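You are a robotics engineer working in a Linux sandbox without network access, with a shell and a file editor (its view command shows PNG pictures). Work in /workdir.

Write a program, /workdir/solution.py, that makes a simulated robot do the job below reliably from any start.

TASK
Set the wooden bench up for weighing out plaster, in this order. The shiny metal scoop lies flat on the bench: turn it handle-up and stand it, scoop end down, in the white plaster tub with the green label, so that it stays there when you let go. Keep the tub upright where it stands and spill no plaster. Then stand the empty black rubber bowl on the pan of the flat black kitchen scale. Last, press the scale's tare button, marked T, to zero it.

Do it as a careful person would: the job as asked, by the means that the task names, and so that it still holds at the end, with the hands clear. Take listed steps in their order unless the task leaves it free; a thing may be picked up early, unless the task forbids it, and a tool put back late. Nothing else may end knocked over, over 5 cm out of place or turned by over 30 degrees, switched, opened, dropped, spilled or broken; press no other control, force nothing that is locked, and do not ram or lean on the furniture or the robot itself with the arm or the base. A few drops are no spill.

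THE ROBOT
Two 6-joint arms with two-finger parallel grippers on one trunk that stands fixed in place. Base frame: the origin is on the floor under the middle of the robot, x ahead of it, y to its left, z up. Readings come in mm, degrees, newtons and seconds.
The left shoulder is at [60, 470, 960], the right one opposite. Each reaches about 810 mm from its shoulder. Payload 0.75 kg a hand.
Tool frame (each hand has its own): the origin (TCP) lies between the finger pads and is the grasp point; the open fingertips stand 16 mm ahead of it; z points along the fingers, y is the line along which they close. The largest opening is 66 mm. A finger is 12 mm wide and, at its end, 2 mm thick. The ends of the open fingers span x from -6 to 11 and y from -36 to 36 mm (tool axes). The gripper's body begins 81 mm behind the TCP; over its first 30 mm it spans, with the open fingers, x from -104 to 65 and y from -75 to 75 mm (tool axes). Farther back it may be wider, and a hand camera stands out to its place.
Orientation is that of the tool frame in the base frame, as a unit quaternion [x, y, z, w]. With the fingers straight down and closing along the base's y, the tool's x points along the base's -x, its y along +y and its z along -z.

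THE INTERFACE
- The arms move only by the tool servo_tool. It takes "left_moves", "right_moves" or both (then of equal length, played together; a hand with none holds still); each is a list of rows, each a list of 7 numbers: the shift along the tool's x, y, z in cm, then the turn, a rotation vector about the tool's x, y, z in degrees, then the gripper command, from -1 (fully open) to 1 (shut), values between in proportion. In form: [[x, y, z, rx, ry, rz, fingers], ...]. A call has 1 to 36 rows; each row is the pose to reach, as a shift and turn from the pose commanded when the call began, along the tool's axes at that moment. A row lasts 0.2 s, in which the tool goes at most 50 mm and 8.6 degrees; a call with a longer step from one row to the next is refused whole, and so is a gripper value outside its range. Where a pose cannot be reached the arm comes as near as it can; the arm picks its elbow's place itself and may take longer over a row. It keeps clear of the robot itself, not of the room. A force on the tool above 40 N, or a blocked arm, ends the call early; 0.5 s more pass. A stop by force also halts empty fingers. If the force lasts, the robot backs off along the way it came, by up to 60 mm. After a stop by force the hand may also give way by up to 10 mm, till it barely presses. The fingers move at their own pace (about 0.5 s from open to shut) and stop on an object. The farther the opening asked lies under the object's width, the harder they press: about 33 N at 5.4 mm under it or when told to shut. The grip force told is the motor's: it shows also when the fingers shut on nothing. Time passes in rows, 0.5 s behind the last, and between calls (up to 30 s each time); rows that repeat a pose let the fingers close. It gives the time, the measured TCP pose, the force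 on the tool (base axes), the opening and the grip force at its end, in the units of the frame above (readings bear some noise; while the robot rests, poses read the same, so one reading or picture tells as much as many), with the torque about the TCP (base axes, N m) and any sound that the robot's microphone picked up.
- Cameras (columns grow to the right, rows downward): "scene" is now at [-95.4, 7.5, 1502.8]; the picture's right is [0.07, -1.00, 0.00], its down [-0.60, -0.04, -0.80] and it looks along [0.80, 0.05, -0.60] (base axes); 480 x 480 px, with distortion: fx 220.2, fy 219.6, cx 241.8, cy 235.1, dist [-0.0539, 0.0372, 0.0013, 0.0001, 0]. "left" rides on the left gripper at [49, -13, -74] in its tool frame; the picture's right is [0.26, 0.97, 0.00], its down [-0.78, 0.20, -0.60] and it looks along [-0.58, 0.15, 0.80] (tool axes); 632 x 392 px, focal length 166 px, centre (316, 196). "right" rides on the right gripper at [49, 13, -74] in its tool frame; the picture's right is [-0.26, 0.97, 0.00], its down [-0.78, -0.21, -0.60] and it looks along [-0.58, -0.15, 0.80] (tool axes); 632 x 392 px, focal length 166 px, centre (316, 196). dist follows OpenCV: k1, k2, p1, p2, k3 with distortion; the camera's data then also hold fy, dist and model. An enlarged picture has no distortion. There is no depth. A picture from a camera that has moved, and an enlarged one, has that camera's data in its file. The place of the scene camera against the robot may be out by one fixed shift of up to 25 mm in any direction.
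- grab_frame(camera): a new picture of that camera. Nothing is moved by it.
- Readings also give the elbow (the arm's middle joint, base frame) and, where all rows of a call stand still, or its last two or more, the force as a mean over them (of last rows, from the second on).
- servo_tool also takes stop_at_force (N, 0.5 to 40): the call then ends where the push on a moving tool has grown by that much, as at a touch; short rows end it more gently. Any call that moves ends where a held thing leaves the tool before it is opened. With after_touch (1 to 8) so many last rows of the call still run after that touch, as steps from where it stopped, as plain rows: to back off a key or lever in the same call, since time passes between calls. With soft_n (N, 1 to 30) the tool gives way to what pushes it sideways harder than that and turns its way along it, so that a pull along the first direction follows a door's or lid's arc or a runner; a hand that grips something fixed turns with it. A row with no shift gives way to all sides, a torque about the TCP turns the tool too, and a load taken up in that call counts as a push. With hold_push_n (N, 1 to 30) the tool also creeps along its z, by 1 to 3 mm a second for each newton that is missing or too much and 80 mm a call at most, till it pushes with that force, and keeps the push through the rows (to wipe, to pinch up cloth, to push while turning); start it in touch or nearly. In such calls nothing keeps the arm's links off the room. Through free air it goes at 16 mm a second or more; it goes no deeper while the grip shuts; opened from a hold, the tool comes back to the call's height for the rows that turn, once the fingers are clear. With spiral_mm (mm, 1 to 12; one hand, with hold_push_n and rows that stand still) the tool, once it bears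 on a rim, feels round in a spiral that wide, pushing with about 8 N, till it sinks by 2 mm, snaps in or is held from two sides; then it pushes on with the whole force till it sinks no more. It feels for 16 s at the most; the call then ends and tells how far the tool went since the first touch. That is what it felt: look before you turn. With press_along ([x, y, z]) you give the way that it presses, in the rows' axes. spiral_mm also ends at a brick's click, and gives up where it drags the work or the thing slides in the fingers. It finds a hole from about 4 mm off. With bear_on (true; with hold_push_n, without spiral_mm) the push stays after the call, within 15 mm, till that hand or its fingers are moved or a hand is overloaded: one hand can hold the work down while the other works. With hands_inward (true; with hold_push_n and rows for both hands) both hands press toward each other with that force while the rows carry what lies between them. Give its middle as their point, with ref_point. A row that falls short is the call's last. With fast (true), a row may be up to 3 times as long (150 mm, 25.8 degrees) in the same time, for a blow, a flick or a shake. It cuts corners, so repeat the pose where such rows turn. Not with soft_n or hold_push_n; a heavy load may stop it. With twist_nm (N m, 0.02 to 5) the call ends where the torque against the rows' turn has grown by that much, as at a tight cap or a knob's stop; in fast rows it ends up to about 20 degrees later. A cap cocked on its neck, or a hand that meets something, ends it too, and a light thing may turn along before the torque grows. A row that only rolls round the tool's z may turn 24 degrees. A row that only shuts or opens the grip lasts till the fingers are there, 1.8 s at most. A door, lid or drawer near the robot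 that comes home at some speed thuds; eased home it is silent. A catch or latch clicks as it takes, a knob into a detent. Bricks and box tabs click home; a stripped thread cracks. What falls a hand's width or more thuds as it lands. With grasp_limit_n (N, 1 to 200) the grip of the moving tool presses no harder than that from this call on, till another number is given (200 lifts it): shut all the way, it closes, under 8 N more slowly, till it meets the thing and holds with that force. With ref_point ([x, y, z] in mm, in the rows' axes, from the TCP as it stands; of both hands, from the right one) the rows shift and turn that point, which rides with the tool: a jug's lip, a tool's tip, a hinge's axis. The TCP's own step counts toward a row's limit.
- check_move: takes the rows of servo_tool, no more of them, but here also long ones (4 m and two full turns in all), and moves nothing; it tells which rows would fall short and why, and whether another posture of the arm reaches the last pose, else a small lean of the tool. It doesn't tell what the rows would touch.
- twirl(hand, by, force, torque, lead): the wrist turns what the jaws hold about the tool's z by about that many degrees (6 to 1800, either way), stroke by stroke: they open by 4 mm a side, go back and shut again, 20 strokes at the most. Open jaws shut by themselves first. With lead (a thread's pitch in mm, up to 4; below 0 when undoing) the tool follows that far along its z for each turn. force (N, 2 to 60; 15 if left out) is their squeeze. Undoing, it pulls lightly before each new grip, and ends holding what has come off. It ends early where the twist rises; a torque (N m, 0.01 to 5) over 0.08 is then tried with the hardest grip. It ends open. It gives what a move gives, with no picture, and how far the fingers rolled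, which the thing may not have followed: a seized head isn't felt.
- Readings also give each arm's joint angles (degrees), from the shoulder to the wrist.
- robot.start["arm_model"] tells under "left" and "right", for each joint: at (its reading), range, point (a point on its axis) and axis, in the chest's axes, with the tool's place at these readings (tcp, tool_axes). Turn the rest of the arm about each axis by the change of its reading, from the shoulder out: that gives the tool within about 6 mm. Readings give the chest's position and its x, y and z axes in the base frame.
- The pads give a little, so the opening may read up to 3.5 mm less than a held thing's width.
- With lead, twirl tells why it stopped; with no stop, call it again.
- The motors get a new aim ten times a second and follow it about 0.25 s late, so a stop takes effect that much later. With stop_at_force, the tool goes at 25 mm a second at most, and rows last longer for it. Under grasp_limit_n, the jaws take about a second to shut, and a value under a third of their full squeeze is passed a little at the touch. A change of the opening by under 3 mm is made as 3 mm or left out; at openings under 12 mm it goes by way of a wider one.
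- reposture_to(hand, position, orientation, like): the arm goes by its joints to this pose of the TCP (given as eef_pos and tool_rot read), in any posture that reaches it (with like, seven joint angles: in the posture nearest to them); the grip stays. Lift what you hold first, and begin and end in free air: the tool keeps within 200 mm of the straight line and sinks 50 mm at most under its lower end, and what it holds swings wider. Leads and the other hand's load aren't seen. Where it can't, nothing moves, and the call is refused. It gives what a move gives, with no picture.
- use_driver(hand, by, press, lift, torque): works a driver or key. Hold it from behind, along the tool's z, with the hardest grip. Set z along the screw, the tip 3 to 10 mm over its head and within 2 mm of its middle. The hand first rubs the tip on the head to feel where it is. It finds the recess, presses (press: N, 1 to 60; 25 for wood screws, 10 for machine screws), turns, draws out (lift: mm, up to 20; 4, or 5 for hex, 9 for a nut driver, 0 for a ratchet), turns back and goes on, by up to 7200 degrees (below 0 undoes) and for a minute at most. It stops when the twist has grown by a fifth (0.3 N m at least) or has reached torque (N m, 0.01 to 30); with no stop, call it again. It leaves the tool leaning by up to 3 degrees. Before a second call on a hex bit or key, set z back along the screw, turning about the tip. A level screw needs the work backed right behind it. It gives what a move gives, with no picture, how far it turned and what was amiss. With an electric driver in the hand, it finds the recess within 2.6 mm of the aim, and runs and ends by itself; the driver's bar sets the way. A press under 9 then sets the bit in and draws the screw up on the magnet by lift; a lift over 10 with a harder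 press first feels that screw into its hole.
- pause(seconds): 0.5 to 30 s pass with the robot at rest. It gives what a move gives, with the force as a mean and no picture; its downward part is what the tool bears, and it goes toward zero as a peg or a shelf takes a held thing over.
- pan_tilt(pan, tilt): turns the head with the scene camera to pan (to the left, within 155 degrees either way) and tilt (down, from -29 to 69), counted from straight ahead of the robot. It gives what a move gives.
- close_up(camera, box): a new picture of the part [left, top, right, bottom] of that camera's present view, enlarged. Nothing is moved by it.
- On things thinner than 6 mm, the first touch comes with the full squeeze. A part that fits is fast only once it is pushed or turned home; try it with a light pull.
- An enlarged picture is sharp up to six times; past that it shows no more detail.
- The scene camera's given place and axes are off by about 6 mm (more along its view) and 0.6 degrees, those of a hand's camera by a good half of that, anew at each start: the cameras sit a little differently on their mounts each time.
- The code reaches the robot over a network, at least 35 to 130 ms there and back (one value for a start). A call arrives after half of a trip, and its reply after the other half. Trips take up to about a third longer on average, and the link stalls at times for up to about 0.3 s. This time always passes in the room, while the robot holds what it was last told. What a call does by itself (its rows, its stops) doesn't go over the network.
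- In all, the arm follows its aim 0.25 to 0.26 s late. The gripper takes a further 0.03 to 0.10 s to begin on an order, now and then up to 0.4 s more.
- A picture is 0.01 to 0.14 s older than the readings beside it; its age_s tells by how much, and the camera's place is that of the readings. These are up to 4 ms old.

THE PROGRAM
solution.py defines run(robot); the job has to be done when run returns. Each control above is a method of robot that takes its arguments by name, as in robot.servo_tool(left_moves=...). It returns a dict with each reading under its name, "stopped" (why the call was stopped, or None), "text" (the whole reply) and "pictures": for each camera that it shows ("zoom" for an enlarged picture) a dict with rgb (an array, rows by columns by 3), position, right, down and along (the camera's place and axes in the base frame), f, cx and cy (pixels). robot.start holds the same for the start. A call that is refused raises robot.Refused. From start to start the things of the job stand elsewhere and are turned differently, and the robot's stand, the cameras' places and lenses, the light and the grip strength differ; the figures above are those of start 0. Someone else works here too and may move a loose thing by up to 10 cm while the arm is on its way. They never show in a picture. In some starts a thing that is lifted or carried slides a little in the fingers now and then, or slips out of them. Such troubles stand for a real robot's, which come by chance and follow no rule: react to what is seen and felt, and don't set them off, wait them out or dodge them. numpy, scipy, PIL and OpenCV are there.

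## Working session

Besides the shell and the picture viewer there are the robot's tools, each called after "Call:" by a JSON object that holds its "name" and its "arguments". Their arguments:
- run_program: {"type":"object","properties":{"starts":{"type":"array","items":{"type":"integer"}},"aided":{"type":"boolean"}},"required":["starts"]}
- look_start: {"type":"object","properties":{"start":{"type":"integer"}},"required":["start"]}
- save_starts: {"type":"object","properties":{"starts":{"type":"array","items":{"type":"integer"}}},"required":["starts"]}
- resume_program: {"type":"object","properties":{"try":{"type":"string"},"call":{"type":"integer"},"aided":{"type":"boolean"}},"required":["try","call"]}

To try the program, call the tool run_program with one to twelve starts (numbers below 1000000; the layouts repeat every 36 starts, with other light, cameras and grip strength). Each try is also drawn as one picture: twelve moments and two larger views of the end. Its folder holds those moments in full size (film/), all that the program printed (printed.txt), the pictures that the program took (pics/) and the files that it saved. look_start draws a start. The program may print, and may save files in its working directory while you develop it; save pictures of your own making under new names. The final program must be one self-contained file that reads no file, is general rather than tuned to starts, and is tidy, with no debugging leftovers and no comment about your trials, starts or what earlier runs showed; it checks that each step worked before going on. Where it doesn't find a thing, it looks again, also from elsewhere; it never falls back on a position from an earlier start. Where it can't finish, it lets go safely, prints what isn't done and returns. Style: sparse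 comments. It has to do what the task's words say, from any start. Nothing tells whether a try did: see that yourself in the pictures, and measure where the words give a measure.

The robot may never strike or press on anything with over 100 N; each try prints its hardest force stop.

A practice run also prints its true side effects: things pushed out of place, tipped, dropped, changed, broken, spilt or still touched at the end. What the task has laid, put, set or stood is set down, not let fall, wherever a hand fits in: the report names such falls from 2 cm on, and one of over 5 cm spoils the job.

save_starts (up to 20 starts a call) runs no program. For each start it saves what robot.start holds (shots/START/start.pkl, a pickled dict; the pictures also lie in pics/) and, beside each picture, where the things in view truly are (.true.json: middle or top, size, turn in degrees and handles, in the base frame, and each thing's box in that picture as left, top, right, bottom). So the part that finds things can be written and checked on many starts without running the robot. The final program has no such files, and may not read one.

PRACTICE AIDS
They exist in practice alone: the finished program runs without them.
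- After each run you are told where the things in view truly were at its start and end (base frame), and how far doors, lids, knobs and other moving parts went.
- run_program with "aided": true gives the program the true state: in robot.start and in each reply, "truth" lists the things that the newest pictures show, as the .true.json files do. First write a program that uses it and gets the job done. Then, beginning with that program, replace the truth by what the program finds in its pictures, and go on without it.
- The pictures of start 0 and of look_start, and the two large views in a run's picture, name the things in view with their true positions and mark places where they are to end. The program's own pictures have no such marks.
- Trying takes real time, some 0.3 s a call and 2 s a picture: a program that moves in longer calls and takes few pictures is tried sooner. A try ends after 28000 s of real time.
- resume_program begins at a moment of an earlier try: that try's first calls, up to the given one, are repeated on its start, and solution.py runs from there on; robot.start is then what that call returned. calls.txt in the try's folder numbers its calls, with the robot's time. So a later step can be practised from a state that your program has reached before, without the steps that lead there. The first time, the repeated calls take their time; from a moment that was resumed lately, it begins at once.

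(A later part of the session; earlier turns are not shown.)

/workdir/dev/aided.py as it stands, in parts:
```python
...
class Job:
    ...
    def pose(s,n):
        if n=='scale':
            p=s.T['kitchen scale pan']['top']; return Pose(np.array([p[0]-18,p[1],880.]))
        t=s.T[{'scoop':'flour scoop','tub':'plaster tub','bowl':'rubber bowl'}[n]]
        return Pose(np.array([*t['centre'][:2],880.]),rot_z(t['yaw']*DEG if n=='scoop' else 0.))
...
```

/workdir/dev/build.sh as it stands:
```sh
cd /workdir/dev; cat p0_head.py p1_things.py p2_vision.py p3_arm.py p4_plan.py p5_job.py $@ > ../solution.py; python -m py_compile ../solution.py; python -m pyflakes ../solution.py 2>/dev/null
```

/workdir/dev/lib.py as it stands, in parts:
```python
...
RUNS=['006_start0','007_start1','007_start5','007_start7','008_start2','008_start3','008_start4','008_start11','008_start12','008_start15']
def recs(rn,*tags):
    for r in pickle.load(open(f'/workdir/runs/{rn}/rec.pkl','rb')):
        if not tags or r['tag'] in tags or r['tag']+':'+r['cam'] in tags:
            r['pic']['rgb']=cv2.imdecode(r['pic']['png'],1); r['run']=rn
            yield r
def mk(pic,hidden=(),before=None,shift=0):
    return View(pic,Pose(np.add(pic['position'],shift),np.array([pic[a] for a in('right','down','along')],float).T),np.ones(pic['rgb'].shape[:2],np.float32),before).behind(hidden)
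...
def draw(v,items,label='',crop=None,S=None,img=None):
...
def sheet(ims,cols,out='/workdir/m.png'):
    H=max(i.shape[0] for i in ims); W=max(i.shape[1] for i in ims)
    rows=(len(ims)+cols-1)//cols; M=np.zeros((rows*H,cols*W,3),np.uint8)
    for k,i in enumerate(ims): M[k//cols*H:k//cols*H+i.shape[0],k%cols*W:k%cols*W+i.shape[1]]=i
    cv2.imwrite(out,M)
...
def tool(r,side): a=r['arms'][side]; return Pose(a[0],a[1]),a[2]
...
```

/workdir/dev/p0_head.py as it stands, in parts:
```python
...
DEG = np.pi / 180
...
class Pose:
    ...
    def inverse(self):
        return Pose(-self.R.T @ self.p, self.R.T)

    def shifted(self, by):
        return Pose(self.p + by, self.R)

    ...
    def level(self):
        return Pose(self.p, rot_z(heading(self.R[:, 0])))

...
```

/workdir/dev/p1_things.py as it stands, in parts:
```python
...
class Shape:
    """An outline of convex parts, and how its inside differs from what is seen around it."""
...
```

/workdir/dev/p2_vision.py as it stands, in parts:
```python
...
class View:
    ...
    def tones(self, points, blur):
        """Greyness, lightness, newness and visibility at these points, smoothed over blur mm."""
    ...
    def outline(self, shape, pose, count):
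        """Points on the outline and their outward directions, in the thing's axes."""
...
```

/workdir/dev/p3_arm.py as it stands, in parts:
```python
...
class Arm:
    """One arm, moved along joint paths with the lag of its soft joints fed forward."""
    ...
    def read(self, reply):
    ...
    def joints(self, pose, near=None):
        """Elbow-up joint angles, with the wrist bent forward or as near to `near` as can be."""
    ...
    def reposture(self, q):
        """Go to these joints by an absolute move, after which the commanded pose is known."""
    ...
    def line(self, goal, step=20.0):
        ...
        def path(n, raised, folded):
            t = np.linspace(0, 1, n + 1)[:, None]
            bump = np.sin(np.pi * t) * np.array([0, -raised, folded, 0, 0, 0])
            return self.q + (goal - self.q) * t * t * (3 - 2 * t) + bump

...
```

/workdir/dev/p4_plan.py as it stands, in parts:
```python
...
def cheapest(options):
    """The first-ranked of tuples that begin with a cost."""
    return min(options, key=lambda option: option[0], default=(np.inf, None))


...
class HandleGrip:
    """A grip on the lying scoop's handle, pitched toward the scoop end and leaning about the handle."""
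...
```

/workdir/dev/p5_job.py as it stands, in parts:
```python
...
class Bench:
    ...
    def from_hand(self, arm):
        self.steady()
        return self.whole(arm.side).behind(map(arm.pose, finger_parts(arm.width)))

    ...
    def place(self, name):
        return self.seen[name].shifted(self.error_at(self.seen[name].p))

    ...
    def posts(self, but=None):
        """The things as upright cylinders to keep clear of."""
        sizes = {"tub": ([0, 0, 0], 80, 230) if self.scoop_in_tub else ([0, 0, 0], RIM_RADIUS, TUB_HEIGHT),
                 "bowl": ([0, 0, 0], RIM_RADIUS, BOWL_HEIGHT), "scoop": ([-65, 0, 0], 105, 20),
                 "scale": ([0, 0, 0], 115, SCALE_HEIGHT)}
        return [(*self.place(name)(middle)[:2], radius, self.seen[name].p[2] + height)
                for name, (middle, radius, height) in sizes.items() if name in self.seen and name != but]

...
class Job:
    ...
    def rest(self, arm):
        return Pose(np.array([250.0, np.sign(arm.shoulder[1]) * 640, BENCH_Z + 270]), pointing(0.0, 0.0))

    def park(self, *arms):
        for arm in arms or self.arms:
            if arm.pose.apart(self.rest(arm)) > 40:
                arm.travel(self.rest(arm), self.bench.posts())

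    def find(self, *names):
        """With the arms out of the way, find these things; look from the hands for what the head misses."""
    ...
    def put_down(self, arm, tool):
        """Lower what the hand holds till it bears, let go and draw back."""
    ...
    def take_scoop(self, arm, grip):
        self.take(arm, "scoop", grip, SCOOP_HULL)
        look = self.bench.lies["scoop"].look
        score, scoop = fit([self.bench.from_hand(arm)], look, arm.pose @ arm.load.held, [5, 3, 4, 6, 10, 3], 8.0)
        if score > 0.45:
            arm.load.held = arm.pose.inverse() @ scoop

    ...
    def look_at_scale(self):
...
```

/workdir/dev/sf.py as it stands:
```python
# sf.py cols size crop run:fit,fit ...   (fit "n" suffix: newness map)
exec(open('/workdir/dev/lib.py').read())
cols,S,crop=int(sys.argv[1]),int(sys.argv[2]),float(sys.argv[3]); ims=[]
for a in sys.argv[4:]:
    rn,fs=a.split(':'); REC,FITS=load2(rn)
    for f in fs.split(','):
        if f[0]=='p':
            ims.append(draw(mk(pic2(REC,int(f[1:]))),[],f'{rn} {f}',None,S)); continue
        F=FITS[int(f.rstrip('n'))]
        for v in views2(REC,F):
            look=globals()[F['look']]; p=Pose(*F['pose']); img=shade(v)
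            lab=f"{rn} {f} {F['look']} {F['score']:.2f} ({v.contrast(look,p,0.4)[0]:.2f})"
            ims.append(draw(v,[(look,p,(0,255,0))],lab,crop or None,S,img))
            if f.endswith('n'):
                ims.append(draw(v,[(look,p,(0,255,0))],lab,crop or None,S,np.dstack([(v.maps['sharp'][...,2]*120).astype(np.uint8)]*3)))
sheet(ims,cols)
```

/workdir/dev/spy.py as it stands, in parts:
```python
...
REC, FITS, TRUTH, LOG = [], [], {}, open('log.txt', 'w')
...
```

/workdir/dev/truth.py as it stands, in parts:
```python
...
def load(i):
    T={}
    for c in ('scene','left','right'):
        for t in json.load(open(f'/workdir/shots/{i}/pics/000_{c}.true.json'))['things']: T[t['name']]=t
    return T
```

View /workdir/m.png

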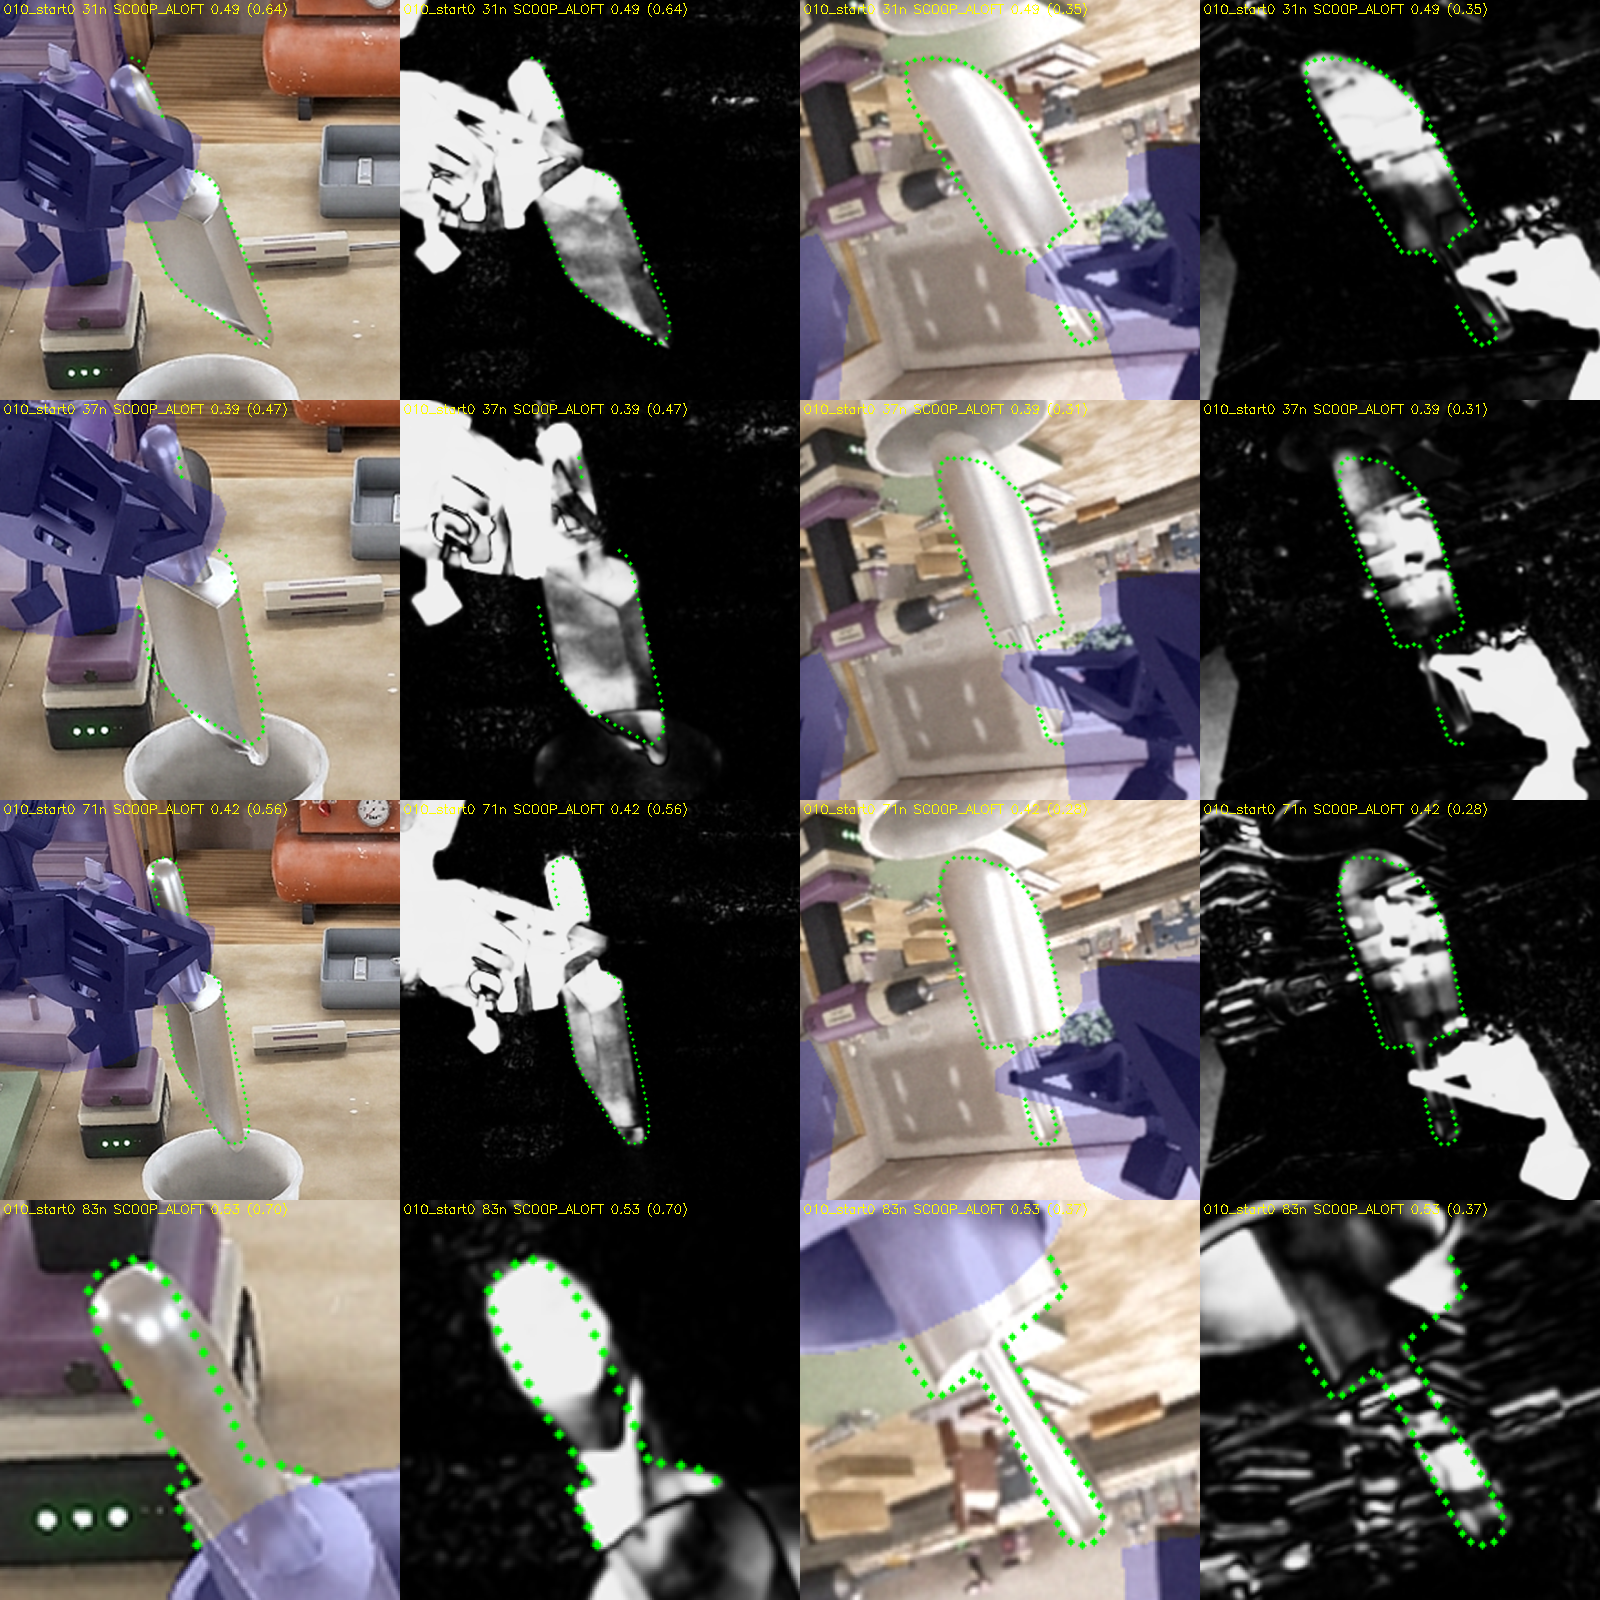

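```bash
cd /workdir/dev && export OMP_NUM_THREADS=1 OPENBLAS_NUM_THREADS=1 && python sf.py 3 330 0 010_start12:119,120,125 && tail -14 ../runs/010_start12/log.txt | sed 's/ scoop (.*//' | cut -c1-170; python - <<'E'
exec(open('/workdir/dev/lib.py').read())
for rn in RUNS:
    o=rn
    for r in recs(rn,'scoop_shut','scoop_lift:left'):
        if r['tag']=='scoop_lift' or r['tag']=='scoop_shut':
            t=r['truth']['flour scoop']; T,w=tool(r,'left'); o+=f" | {r['tag'][6:]} w{w} tilt {t['tilt']} dz {t['centre'][2]-t['handles'][0][2]} {T.inverse()(t['handles'][0])}"
    print(o)
E
grep "take_scoop<\|fingers<take:scoop" ../runs/010_start12/log.txt | sed 's/ tub (.*//' | cut -c1-170
```

```text
171 274.2 fingers<let_go right [ 468.9 -335.5  936.2] w 40.1 F [-5.3, -1.3, 1.9] q [18.3, 17.2, 0.0, 90.9, -0.3, 72.1, -1.4] 
172 276.3 withdraw<let_go right [ 470.5 -335.7 1023.1] w 40.1 F [1.1, -0.6, -7.9] q [18.4, 14.1, 0.0, 78.6, -0.6, 86.9, -1.4] 
173 277.5 travel<look_at_scale<tare right [ 479.3 -325.4 1022. ] w 66.0 F [-15.2, -6.1, -5.9] q [18.9, 16.7, 0.0, 74.9, 0.3, 88.3, -0.6] 
175 None pic 45 close_look:scale<look_at_scale<tare
      fit 119 close_look:scale<look_at_scale<tare SCALE 0.89 [ 556.9 -281.9  882. ] d [-0.2 -0.3  2. ] [ 1.7  2.4 -0. ]
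176 281.0 reach<tare right [ 466.4 -326.5  941.6] w 0.0 F [2.5, 0.0, 6.1] q [19.5, 16.9, 0.0, 90.3, 0.0, 72.7, 0.0] 
178 None pic 46 close_look:scale<tare
      fit 120 close_look:scale<tare SCALE 0.51 [ 560.8 -291.1  878.5] d [ 3.9 -9.2 -1.5] [-0.1  0.1  0.5]
179 284.3 reach<tare right [ 468.2 -335.   936.1] w 0.0 F [1.6, 1.8, 6.9] q [18.3, 17.0, 0.0, 91.1, -0.1, 71.8, -1.1] 
181 None pic 47 close_look:scale<tare
      fit 125 close_look:scale<tare SCALE 0.4 [ 563.6 -291.5  877.6] d [ 2.8 -0.4 -2.4] [ 0.  -1.   0.6]
182 288.2 fingers<let_go right [ 467.6 -335.8  934.5] w 40.1 F [-3.7, -0.7, 2.6] q [18.3, 17.1, 0.0, 91.3, -0.1, 71.7, -1.5] 
183 290.4 withdraw<let_go right [ 469.5 -337.9 1021.8] w 40.1 F [0.3, 0.0, -8.0] q [18.1, 13.9, 0.0, 79.0, -0.4, 86.9, -1.7] 
184 296.1 travel<park right [ 247.  -638.9 1153.1] w 40.1 F [8.2, -5.3, 8.1] q [-42.0, -18.0, 0.0, 90.7, -0.2, 106.9, -42.2] 
006_start0 | shut w17.4 tilt 1 dz -3.0 [-4.5 -0.9  2.5] | lift w17.4 tilt 2 dz -5.0 [-4.8 -0.5  1.8]
007_start1 | shut w17.1 tilt 4 dz -4.0 [-4.3 -0.8  1.6] | lift w17.1 tilt 4 dz -3.0 [-3.9 -0.7  2.5]
007_start5 | shut w17.6 tilt 1 dz -4.0 [-4.2  2.7  7.5] | lift w17.6 tilt 2 dz -4.0 [-4.2  1.8  7.4] | shut w17.2 tilt 6 dz -3.0 [-3.5 -3.2  3.7] | lift w17.2 tilt 5 dz -4.0 [-3.8 -2.2  3.9]
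007_start7 | shut w16.1 tilt 6 dz -4.0 [-6.6  6.9  2.3] | lift w16.1 tilt 6 dz -4.0 [-7.2  4.5  2.9]
008_start2 | shut w17.8 tilt 1 dz -3.0 [-0.2  1.  -0.8] | lift w17.5 tilt 1 dz -3.0 [ 0.4  1.1 -0.6]
008_start3 | shut w16.8 tilt 0 dz -3.0 [-5.1  0.9  1.5] | lift w16.8 tilt 1 dz -3.0 [-5.4  1.1  0.6]
008_start4 | shut w17.3 tilt 3 dz -3.0 [-4.2 -2.1  0.7] | lift w17.3 tilt 3 dz -2.0 [-4.3 -1.4  1.7]
008_start11 | shut w16.8 tilt 2 dz -2.0 [-3.2  0.2  0.2] | lift w16.8 tilt 3 dz -1.0 [-3.7  0.7  0.1]
008_start12 | shut w18.2 tilt 1 dz -4.0 [-3.8  5.6  2.8] | lift w18.0 tilt 16 dz -22.0 [-3.3  4.7  3.4] | shut w18.2 tilt 18 dz -3.0 [-4.9 -2.1  1.8] | lift w17.8 tilt 23 dz -25.0 [-5.7 -1.4  1.3]
008_start15 | shut w19.4 tilt 1 dz -4.0 [-1.6 -7.   3.4] | lift w19.2 tilt 14 dz -20.0 [-1.6 -6.9  3.9] | shut w16.5 tilt 20 dz -4.0 [-3.4  2.   2.3] | lift w15.8 tilt 17 dz -6.0 [-5.3  1.6  0.4]
21 34.2 fingers<take:scoop<take_scoop left [671.1 239.3 904.2] w 17.8 F [-20.3, 7.7, 0.3] q [20.6, 45.0, 0.0, 55.6, 0.5, 48.0, 19.0] 
22 35.7 take:scoop<take_scoop<stand_scoop left [652.6 246.2 944.6] w 18.0 F [25.1, -10.4, -0.7] q [20.6, 38.9, 0.0, 58.7, 0.3, 51.9, 19.0] 
24 None pic 9 take_scoop<stand_scoop scoop ([595.0, 245.0, 926.0], 4.0, 14, [[658.0, 251.0, 945.0]])
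      fit 28 take_scoop<stand_scoop SCOOP 0.67 [659.4 244.6 942.6] d [ 0.4 -1.4 -0.5] [  3.5 -17.5  -0.3]
58 99.2 fingers<take:scoop<take_scoop left [537.4 285.2 894.5] w 16.3 F [-11.2, 3.3, 0.1] q [15.5, 33.3, 0.0, 74.2, 15.5, 70.6, 94.5] 
59 100.8 take:scoop<take_scoop<stand_scoop left [537.1 288.9 939.1] w 16.3 F [-2.0, 0.9, -9.6] q [15.3, 31.1, 0.0, 69.2, 14.6, 78.1, 96.5] 
61 None pic 18 take_scoop<stand_scoop scoop ([534.0, 227.0, 941.0], 85.0, 20, [[538.0, 292.0, 949.0]])
      fit 41 take_scoop<stand_scoop SCOOP 0.5 [536.4 292.5 944.5] d [-1.7 -3.6 -0.5] [-6.  -9.8 -2. ]
```

View /workdir/m.png

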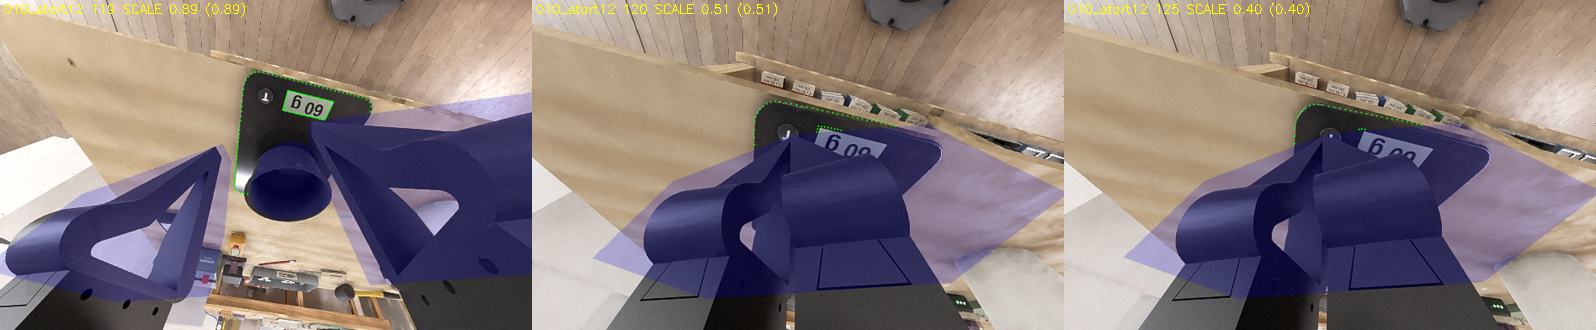

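```bash
cd /workdir/dev && export OMP_NUM_THREADS=1 OPENBLAS_NUM_THREADS=1 && cat > t12.py <<'E'
exec(open('/workdir/dev/lib.py').read())
from scipy.optimize import minimize
data=[]
for rn in RUNS:
    for r in recs(rn,'tare_hover:right','bowl_look:right','scoop_hover:left','scoop_look:left'):
        side=r['cam']; T,w=tool(r,side); v=mk(r['pic']); data.append((v,T,w))
def parts(p,w):
    sec=((16,p[0],p[1]),(-15,p[2],p[3]),(p[4],p[5],p[6]),(p[7],p[8],p[9]),(-62,p[10],p[11]))
    return [np.array([(x,s*(w/2+out),z) for z,half,th in sec for x in (-half,half) for out in (0,th)]) for s in (-1,1)]
def cost(p):
    c=0
    for v,T,w in data[::2]+data[1::4]:
        for part in parts(p,w):
            sh=Shape([part],lighter=-1.0); P,N=v.outline(sh,T,120); k=(P[:,2]>-50)&(np.abs(P[:,1])>w/2+.2)
            a,b=(v.tones(T(P[k]+s*0.8*N[k]),0.6)[...,1] for s in(-1,1)); c-=np.tanh(b-a).mean()
    return c/60
p=np.array([4,1,10,16,-25,13,36,-40,17,42,20,36.]); rng=np.random.default_rng(0); sd=np.array([1,1,2,3,3,2,4,3,2,4,2,4.])
for it in range(9):
    S=p+sd*rng.standard_normal((60,12)); C=np.array([cost(s) for s in S]); B=S[np.argsort(C)[:10]]; p=B.mean(0); sd=0.5*sd+0.5*B.std(0)
print(p,cost(p))
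ims=[]
for v,T,w in data[:4]+data[21:25]:
    ims.append(draw(v,[([Shape([x])],T,(0,255,0)) for x in parts(p,w)],'',None,330))
sheet(ims[:6],3)
E
python t12.py
cat >> spy.py <<'E'
_follow = Arm.follow
LAG = open('lag.txt', 'w')
def follow(self, path, *a, **k):
    q0 = self.q
    r = _follow(self, path, *a, **k)
    np.savetxt(LAG, [[JOB.robot.n, self.side == 'right', r, k.get('free', True), *q0 / DEG, *path[-1] / DEG, *self.joints(self.aim, path[-1]) / DEG, *self.q / DEG, *self.rising, *self.reply[self.side + '_force']]], '%.2f'); LAG.flush()
    return r
Arm.follow = follow
E
cat > x1.py <<'E'
def _exp(self):
    global HANDLE_GRIP
    for arm in self.arms: arm.reposture(arm.joints(self.rest(arm)))
    bench, arm = self.bench, self.arms[0]
    self.find("scale", "tub", "bowl", "scoop"); self.look_at_scale(); self.park()
    for x in (-6., -22., -14., 4.):
        HANDLE_GRIP = np.array([x, 0, 0.])
        grips = [HandleGrip(p * DEG, l * DEG) for p in (5, 10, 15) for l in range(-20, 21, 5)]
        c, g = cheapest((g.cost(arm, bench.place('scoop'), bench.posts('scoop')), g) for g in grips)
        self.take_scoop(arm, g); t1 = TRUTH['flour scoop']; w = arm.width
        arm.line(arm.pose.shifted([-20, 0, 50])); bench.from_hand(arm); t = TRUTH['flour scoop']
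        sag = lambda t: round(np.degrees(np.arcsin((t['handles'][0][2] - t['centre'][2] - 4) / 65)))
        print('x', x, 'pitch', round(g.pitch / DEG), round(g.lean / DEG), 'w', w, arm.width, 'F', arm.reply['left_grasp_force'], 'sag', sag(t1), sag(t), 'tilt', t['tilt'], 'in tool', arm.pose.inverse()(t['handles'][0]), arm.load.held.p)
        self.put_down(arm, (arm.load.source.level()) @ arm.load.held.inverse()); self.find('scoop')
Job.run = _exp
E
sh build.sh spy.py x1.py
```

```text
[  5.    0.9  14.1  13.7 -29.7  10.8  32.  -46.2  20.2  35.4  20.4  34.6] -0.23651
```

View /workdir/m.png

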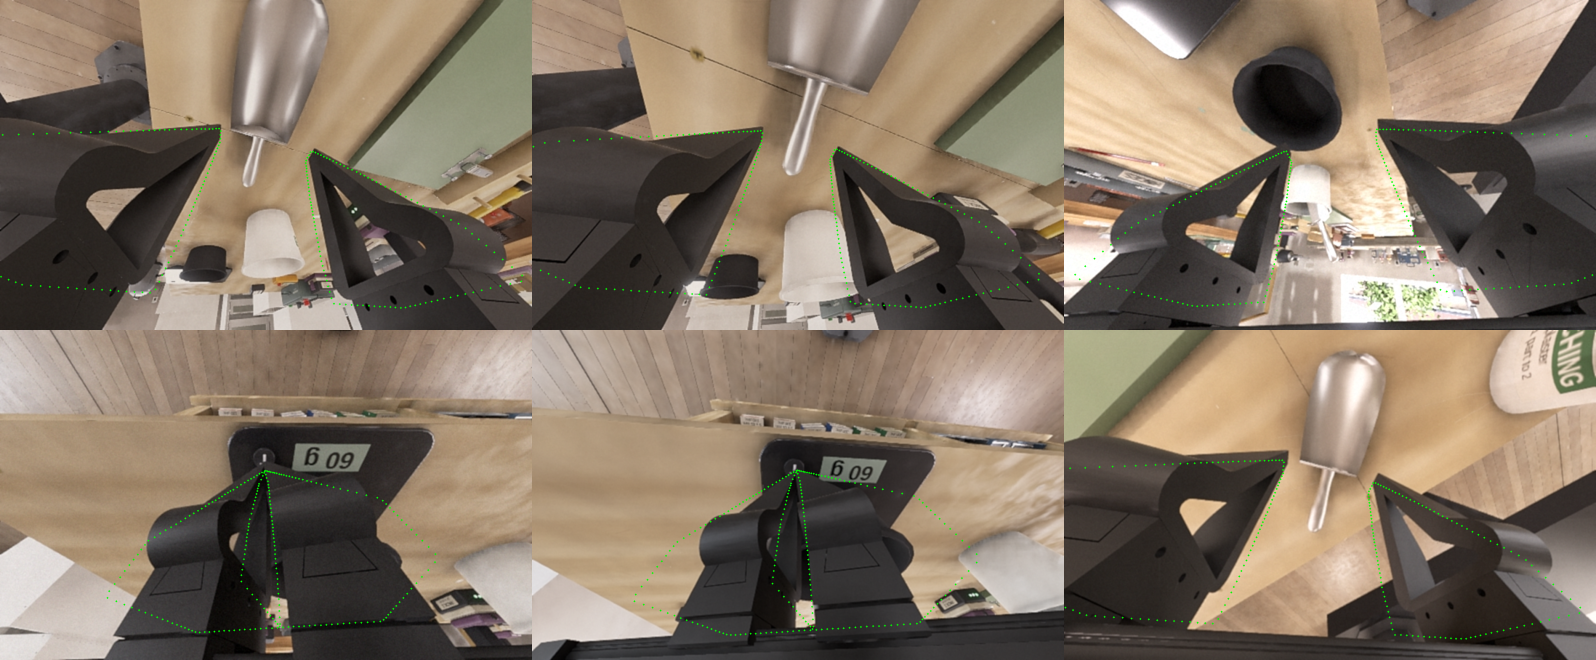

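Call:
{"name": "run_program", "arguments": {"starts": [0,14,21,25], "aided": true}}

```text
start 0: the program crashed; ended at 40 s after 20 calls; force stops 0; side effects: none; picture: runs/011_start0/film.png
truly, at the start (base frame, mm): flour scoop middle [579.0, 360.0, 901.0], turned -84.0 degrees; plaster tub middle [688.0, 108.0, 930.0], turned 95.0 degrees; rubber bowl middle [569.0, -101.0, 910.0], turned 83.0 degrees; kitchen scale pan top [578.0, -280.0, 898.0], turned -90.0 degrees; kitchen scale tare button middle [474.0, -335.0, 899.0], slid to -0.0 (shut 0.0, open 2.0); kitchen scale middle [560.0, -280.0, 889.0], turned -90.0 degrees
truly, at the end (base frame, mm): flour scoop middle [510.0, 316.0, 901.0], turned -104.0 degrees; plaster tub middle [688.0, 108.0, 930.0], turned 95.0 degrees; rubber bowl middle [569.0, -101.0, 910.0], turned 83.0 degrees; kitchen scale pan top [578.0, -280.0, 898.0], turned -90.0 degrees; cordless driver chuck middle [828.0, 224.0, 1076.0], turned to -0.0 degrees (shut 0.0, open 360.0); cordless driver trigger middle [900.0, 229.0, 1028.0], slid to -0.0 (shut 0.0, open 8.0); battery pack middle [910.0, 230.0, 905.0], turned -86.0 degrees; hinged door middle [884.0, 480.0, 897.0], turned -88.0 degrees; cordless driver middle [925.0, 231.0, 1016.0], turned -86.0 degrees; fourth hinge screw middle [957.0, 372.0, 907.0], slid to 0.0 (shut 0.0, open 10.0); third hinge screw middle [955.0, 424.0, 907.0], slid to 0.0 (shut 0.0, open 10.0); cordless driver direction switch middle [945.0, 232.0, 1113.0], turned to 0.0 degrees (shut 0.0, open 90.0); second hinge screw middle [951.0, 542.0, 907.0], slid to 0.0 (shut 0.0, open 10.0)
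truly, parts that move: kitchen scale tare button slides from 0 (shut) to 2 (open) mm: -0 at the start, -0 to -0 on the way, -0 at the end; laser measure key slides from 0 (shut) to 4 (open) mm: -0 at the start, -0 to -0 on the way, -0 at the end; cordless driver chuck turns from 0 (shut) to 360 (open) degrees: -0 at the start, -0 to -0 on the way, -0 at the end; cordless driver trigger slides from 0 (shut) to 8 (open) mm: -0 at the start, -0 to -0 on the way, -0 at the end; fourth hinge screw slides from 0 (shut) to 10 (open) mm: 0 at the start, 0 to 0 on the way, 0 at the end; third hinge screw slides from 0 (shut) to 10 (open) mm: 0 at the start, 0 to 0 on the way, 0 at the end; cordless driver direction switch turns from 0 (shut) to 90 (open) degrees: 0 at the start, 0 to 0 on the way, 0 at the end; second hinge screw slides from 0 (shut) to 10 (open) mm: 0 at the start, 0 to 0 on the way, 0 at the end
calls 20 pics 9 clock 39.6 cpu 10
Traceback (most recent call last):
  File "solution.py", line 1186, in run
    try: JOB.run()
         ~~~~~~~^^
  File "solution.py", line 1206, in _exp
    self.take_scoop(arm, g); t1 = TRUTH['flour scoop']; w = arm.width
    ~~~~~~~~~~~~~~~^^^^^^^^
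  File "solution.py", line 999, in take_scoop
    self.take(arm, "scoop", grip, SCOOP_HULL)
    ~~~~~~~~~^^^^^^^^^^^^^^^^^^^^^^^^^^^^^^^^
  File "solution.py", line 958, in take
    before, pose = pose, bench.close_look(arm, name, pose)
                         ~~~~~~~~~~~~~~~~^^^^^^^^^^^^^^^^^
  File "solution.py", line 867, in close_look
    raise Failed(f"the {arm.side} hand does not see the {name}")
<run_path>.Failed: the left hand does not see the scoop

start 14: the program crashed; ended at 152 s after 92 calls; force stops 0; side effects: none; picture: runs/011_start14/film.png
truly, at the start (base frame, mm): flour scoop middle [561.0, 365.0, 901.0], turned -123.0 degrees; plaster tub middle [515.0, 93.0, 930.0], turned -76.0 degrees; rubber bowl middle [587.0, -78.0, 910.0], turned -166.0 degrees; kitchen scale pan top [578.0, -280.0, 898.0], turned -90.0 degrees; kitchen scale tare button middle [474.0, -335.0, 899.0], slid to -0.0 (shut 0.0, open 2.0); kitchen scale middle [560.0, -280.0, 889.0], turned -90.0 degrees
truly, at the end (base frame, mm): flour scoop middle [534.0, 270.0, 901.0], turned -128.0 degrees; plaster tub middle [515.0, 93.0, 930.0], turned -75.0 degrees; rubber bowl middle [587.0, -78.0, 910.0], turned -166.0 degrees; kitchen scale pan top [578.0, -280.0, 898.0], turned -90.0 degrees; cordless driver chuck middle [828.0, 224.0, 1076.0], turned to -0.0 degrees (shut 0.0, open 360.0); battery pack middle [910.0, 230.0, 905.0], turned -86.0 degrees; cordless driver middle [924.0, 231.0, 1016.0], turned -86.0 degrees; hinged door middle [884.0, 480.0, 897.0], turned -88.0 degrees; cordless driver direction switch middle [945.0, 232.0, 1113.0], turned to 0.0 degrees (shut 0.0, open 90.0)
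truly, parts that move: kitchen scale tare button slides from 0 (shut) to 2 (open) mm: -0 at the start, -0 to -0 on the way, -0 at the end; laser measure key slides from 0 (shut) to 4 (open) mm: -0 at the start, -0 to -0 on the way, -0 at the end; cordless driver chuck turns from 0 (shut) to 360 (open) degrees: -0 at the start, -0 to -0 on the way, -0 at the end; cordless driver trigger slides from 0 (shut) to 8 (open) mm: -0 at the start, -0 to -0 on the way, -0 at the end; cordless driver direction switch turns from 0 (shut) to 90 (open) degrees: 0 at the start, 0 to 0 on the way, 0 at the end; fourth hinge screw slides from 0 (shut) to 10 (open) mm: 0 at the start, 0 to 0 on the way, 0 at the end
x -6.0 pitch 5 0 w 14.8 14.8 F 20.9 sag 12 13 tilt 20 in tool [-9.7  1.8 -8.3] [-7.  -2.1 -5. ]
x -22.0 pitch 5 20 w 15.6 15.6 F 21.0 sag -1 -1 tilt 22 in tool [-25.    1.4   2.7] [-22.1  -0.8   6.3]
   NOTE 92  ['stopped in row 5 (left hand): the held thing left the tool; the commanded pose is now the measured one']
calls 92 pics 23 clock 151.8 cpu 18
Traceback (most recent call last):
  File "solution.py", line 1186, in run
    try: JOB.run()
         ~~~~~~~^^
  File "solution.py", line 1207, in _exp
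    arm.line(arm.pose.shifted([-20, 0, 50])); bench.from_hand(arm); t = TRUTH['flour scoop']
    ~~~~~~~~^^^^^^^^^^^^^^^^^^^^^^^^^^^^^^^^
  File "solution.py", line 510, in line
    return self.follow(path[1:])
           ~~~~~~~~~~~^^^^^^^^^^
  File "solution.py", line 1193, in follow
    r = _follow(self, path, *a, **k)
  File "solution.py", line 467, in follow
    if not self.send(poses[i:i + 28]):
           ~~~~~~~~~^^^^^^^^^^^^^^^^^
  File "solution.py", line 483, in send
    self.read(reply)
    ~~~~~~~~~^^^^^^^
  File "solution.py", line 413, in read
    raise Failed(f"the {side} hand has lost its hold")
<run_path>.Failed: the left hand has lost its hold

start 21: the program ran to its end; ended at 211 s after 126 calls; force stops 0; side effects: none; picture: runs/011_start21/film.png
truly, at the start (base frame, mm): flour scoop middle [531.0, 319.0, 901.0], turned 81.0 degrees; plaster tub middle [622.0, 106.0, 930.0], turned 20.0 degrees; rubber bowl middle [679.0, -93.0, 910.0], turned 11.0 degrees; kitchen scale pan top [634.0, -280.0, 898.0], turned -90.0 degrees; kitchen scale middle [616.0, -280.0, 889.0], turned -90.0 degrees
truly, at the end (base frame, mm): flour scoop middle [536.0, 318.0, 901.0], turned 85.0 degrees; plaster tub middle [622.0, 106.0, 930.0], turned 20.0 degrees; rubber bowl middle [679.0, -93.0, 910.0], turned 11.0 degrees; kitchen scale pan top [634.0, -280.0, 898.0], turned -90.0 degrees
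truly, parts that move: kitchen scale tare button slides from 0 (shut) to 2 (open) mm: -0 at the start, -0 to -0 on the way, -0 at the end; laser measure key slides from 0 (shut) to 4 (open) mm: -0 at the start, -0 to -0 on the way, -0 at the end; cordless driver chuck turns from 0 (shut) to 360 (open) degrees: -0 at the start, -0 to -0 on the way, -0 at the end; cordless driver trigger slides from 0 (shut) to 8 (open) mm: -0 at the start, -0 to -0 on the way, -0 at the end; cordless driver direction switch turns from 0 (shut) to 90 (open) degrees: 0 at the start, 0 to 0 on the way, 0 at the end
x -6.0 pitch 5 0 w 15.5 15.5 F 32.5 sag 11 11 tilt 11 in tool [-7.1  0.1 -5.5] [-4.4  4.3 -4.4]
x -22.0 pitch 5 0 w 13.6 13.6 F 32.9 sag 1 1 tilt 5 in tool [-24.5   0.1  -8.8] [-21.9   0.   -8. ]
x -14.0 pitch 5 0 w 13.9 13.9 F 33.5 sag 0 0 tilt 4 in tool [-15.3   0.2  -5. ] [-12.4   3.5  -6.3]
x 4.0 pitch 5 0 w 17.4 17.4 F 32.6 sag 1 2 tilt 24 in tool [ 2.3  0.1 -3.9] [ 3.7  4.1 -3.9]
calls 126 pics 31 clock 207.9 cpu 25

start 25: the program crashed; ended at 44 s after 22 calls; force stops 0; side effects: none; picture: runs/011_start25/film.png
truly, at the start (base frame, mm): flour scoop middle [577.0, 357.0, 901.0], turned 140.0 degrees; plaster tub middle [625.0, 89.0, 930.0], turned 61.0 degrees; rubber bowl middle [556.0, -106.0, 910.0], turned 94.0 degrees; kitchen scale pan top [628.0, -280.0, 898.0], turned -90.0 degrees; kitchen scale middle [610.0, -280.0, 889.0], turned -90.0 degrees
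truly, at the end (base frame, mm): flour scoop middle [600.0, 418.0, 901.0], turned 129.0 degrees; plaster tub middle [625.0, 89.0, 930.0], turned 61.0 degrees; rubber bowl middle [556.0, -106.0, 910.0], turned 94.0 degrees; kitchen scale pan top [628.0, -280.0, 898.0], turned -90.0 degrees; cordless driver chuck middle [878.0, 224.0, 1076.0], turned to -0.0 degrees (shut 0.0, open 360.0); hinged door middle [934.0, 480.0, 897.0], turned -88.0 degrees
truly, parts that move: kitchen scale tare button slides from 0 (shut) to 2 (open) mm: -0 at the start, -0 to -0 on the way, -0 at the end; cordless driver chuck turns from 0 (shut) to 360 (open) degrees: -0 at the start, -0 to -0 on the way, -0 at the end; cordless driver trigger slides from 0 (shut) to 8 (open) mm: -0 at the start, -0 to -0 on the way, -0 at the end
calls 22 pics 9 clock 44.2 cpu 9
Traceback (most recent call last):
  File "solution.py", line 1186, in run
    try: JOB.run()
         ~~~~~~~^^
  File "solution.py", line 1206, in _exp
    self.take_scoop(arm, g); t1 = TRUTH['flour scoop']; w = arm.width
    ~~~~~~~~~~~~~~~^^^^^^^^
  File "solution.py", line 999, in take_scoop
    self.take(arm, "scoop", grip, SCOOP_HULL)
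    ~~~~~~~~~^^^^^^^^^^^^^^^^^^^^^^^^^^^^^^^^
  File "solution.py", line 956, in take
    raise Failed(f"the {name} has moved")
<run_path>.Failed: the scoop has moved
```

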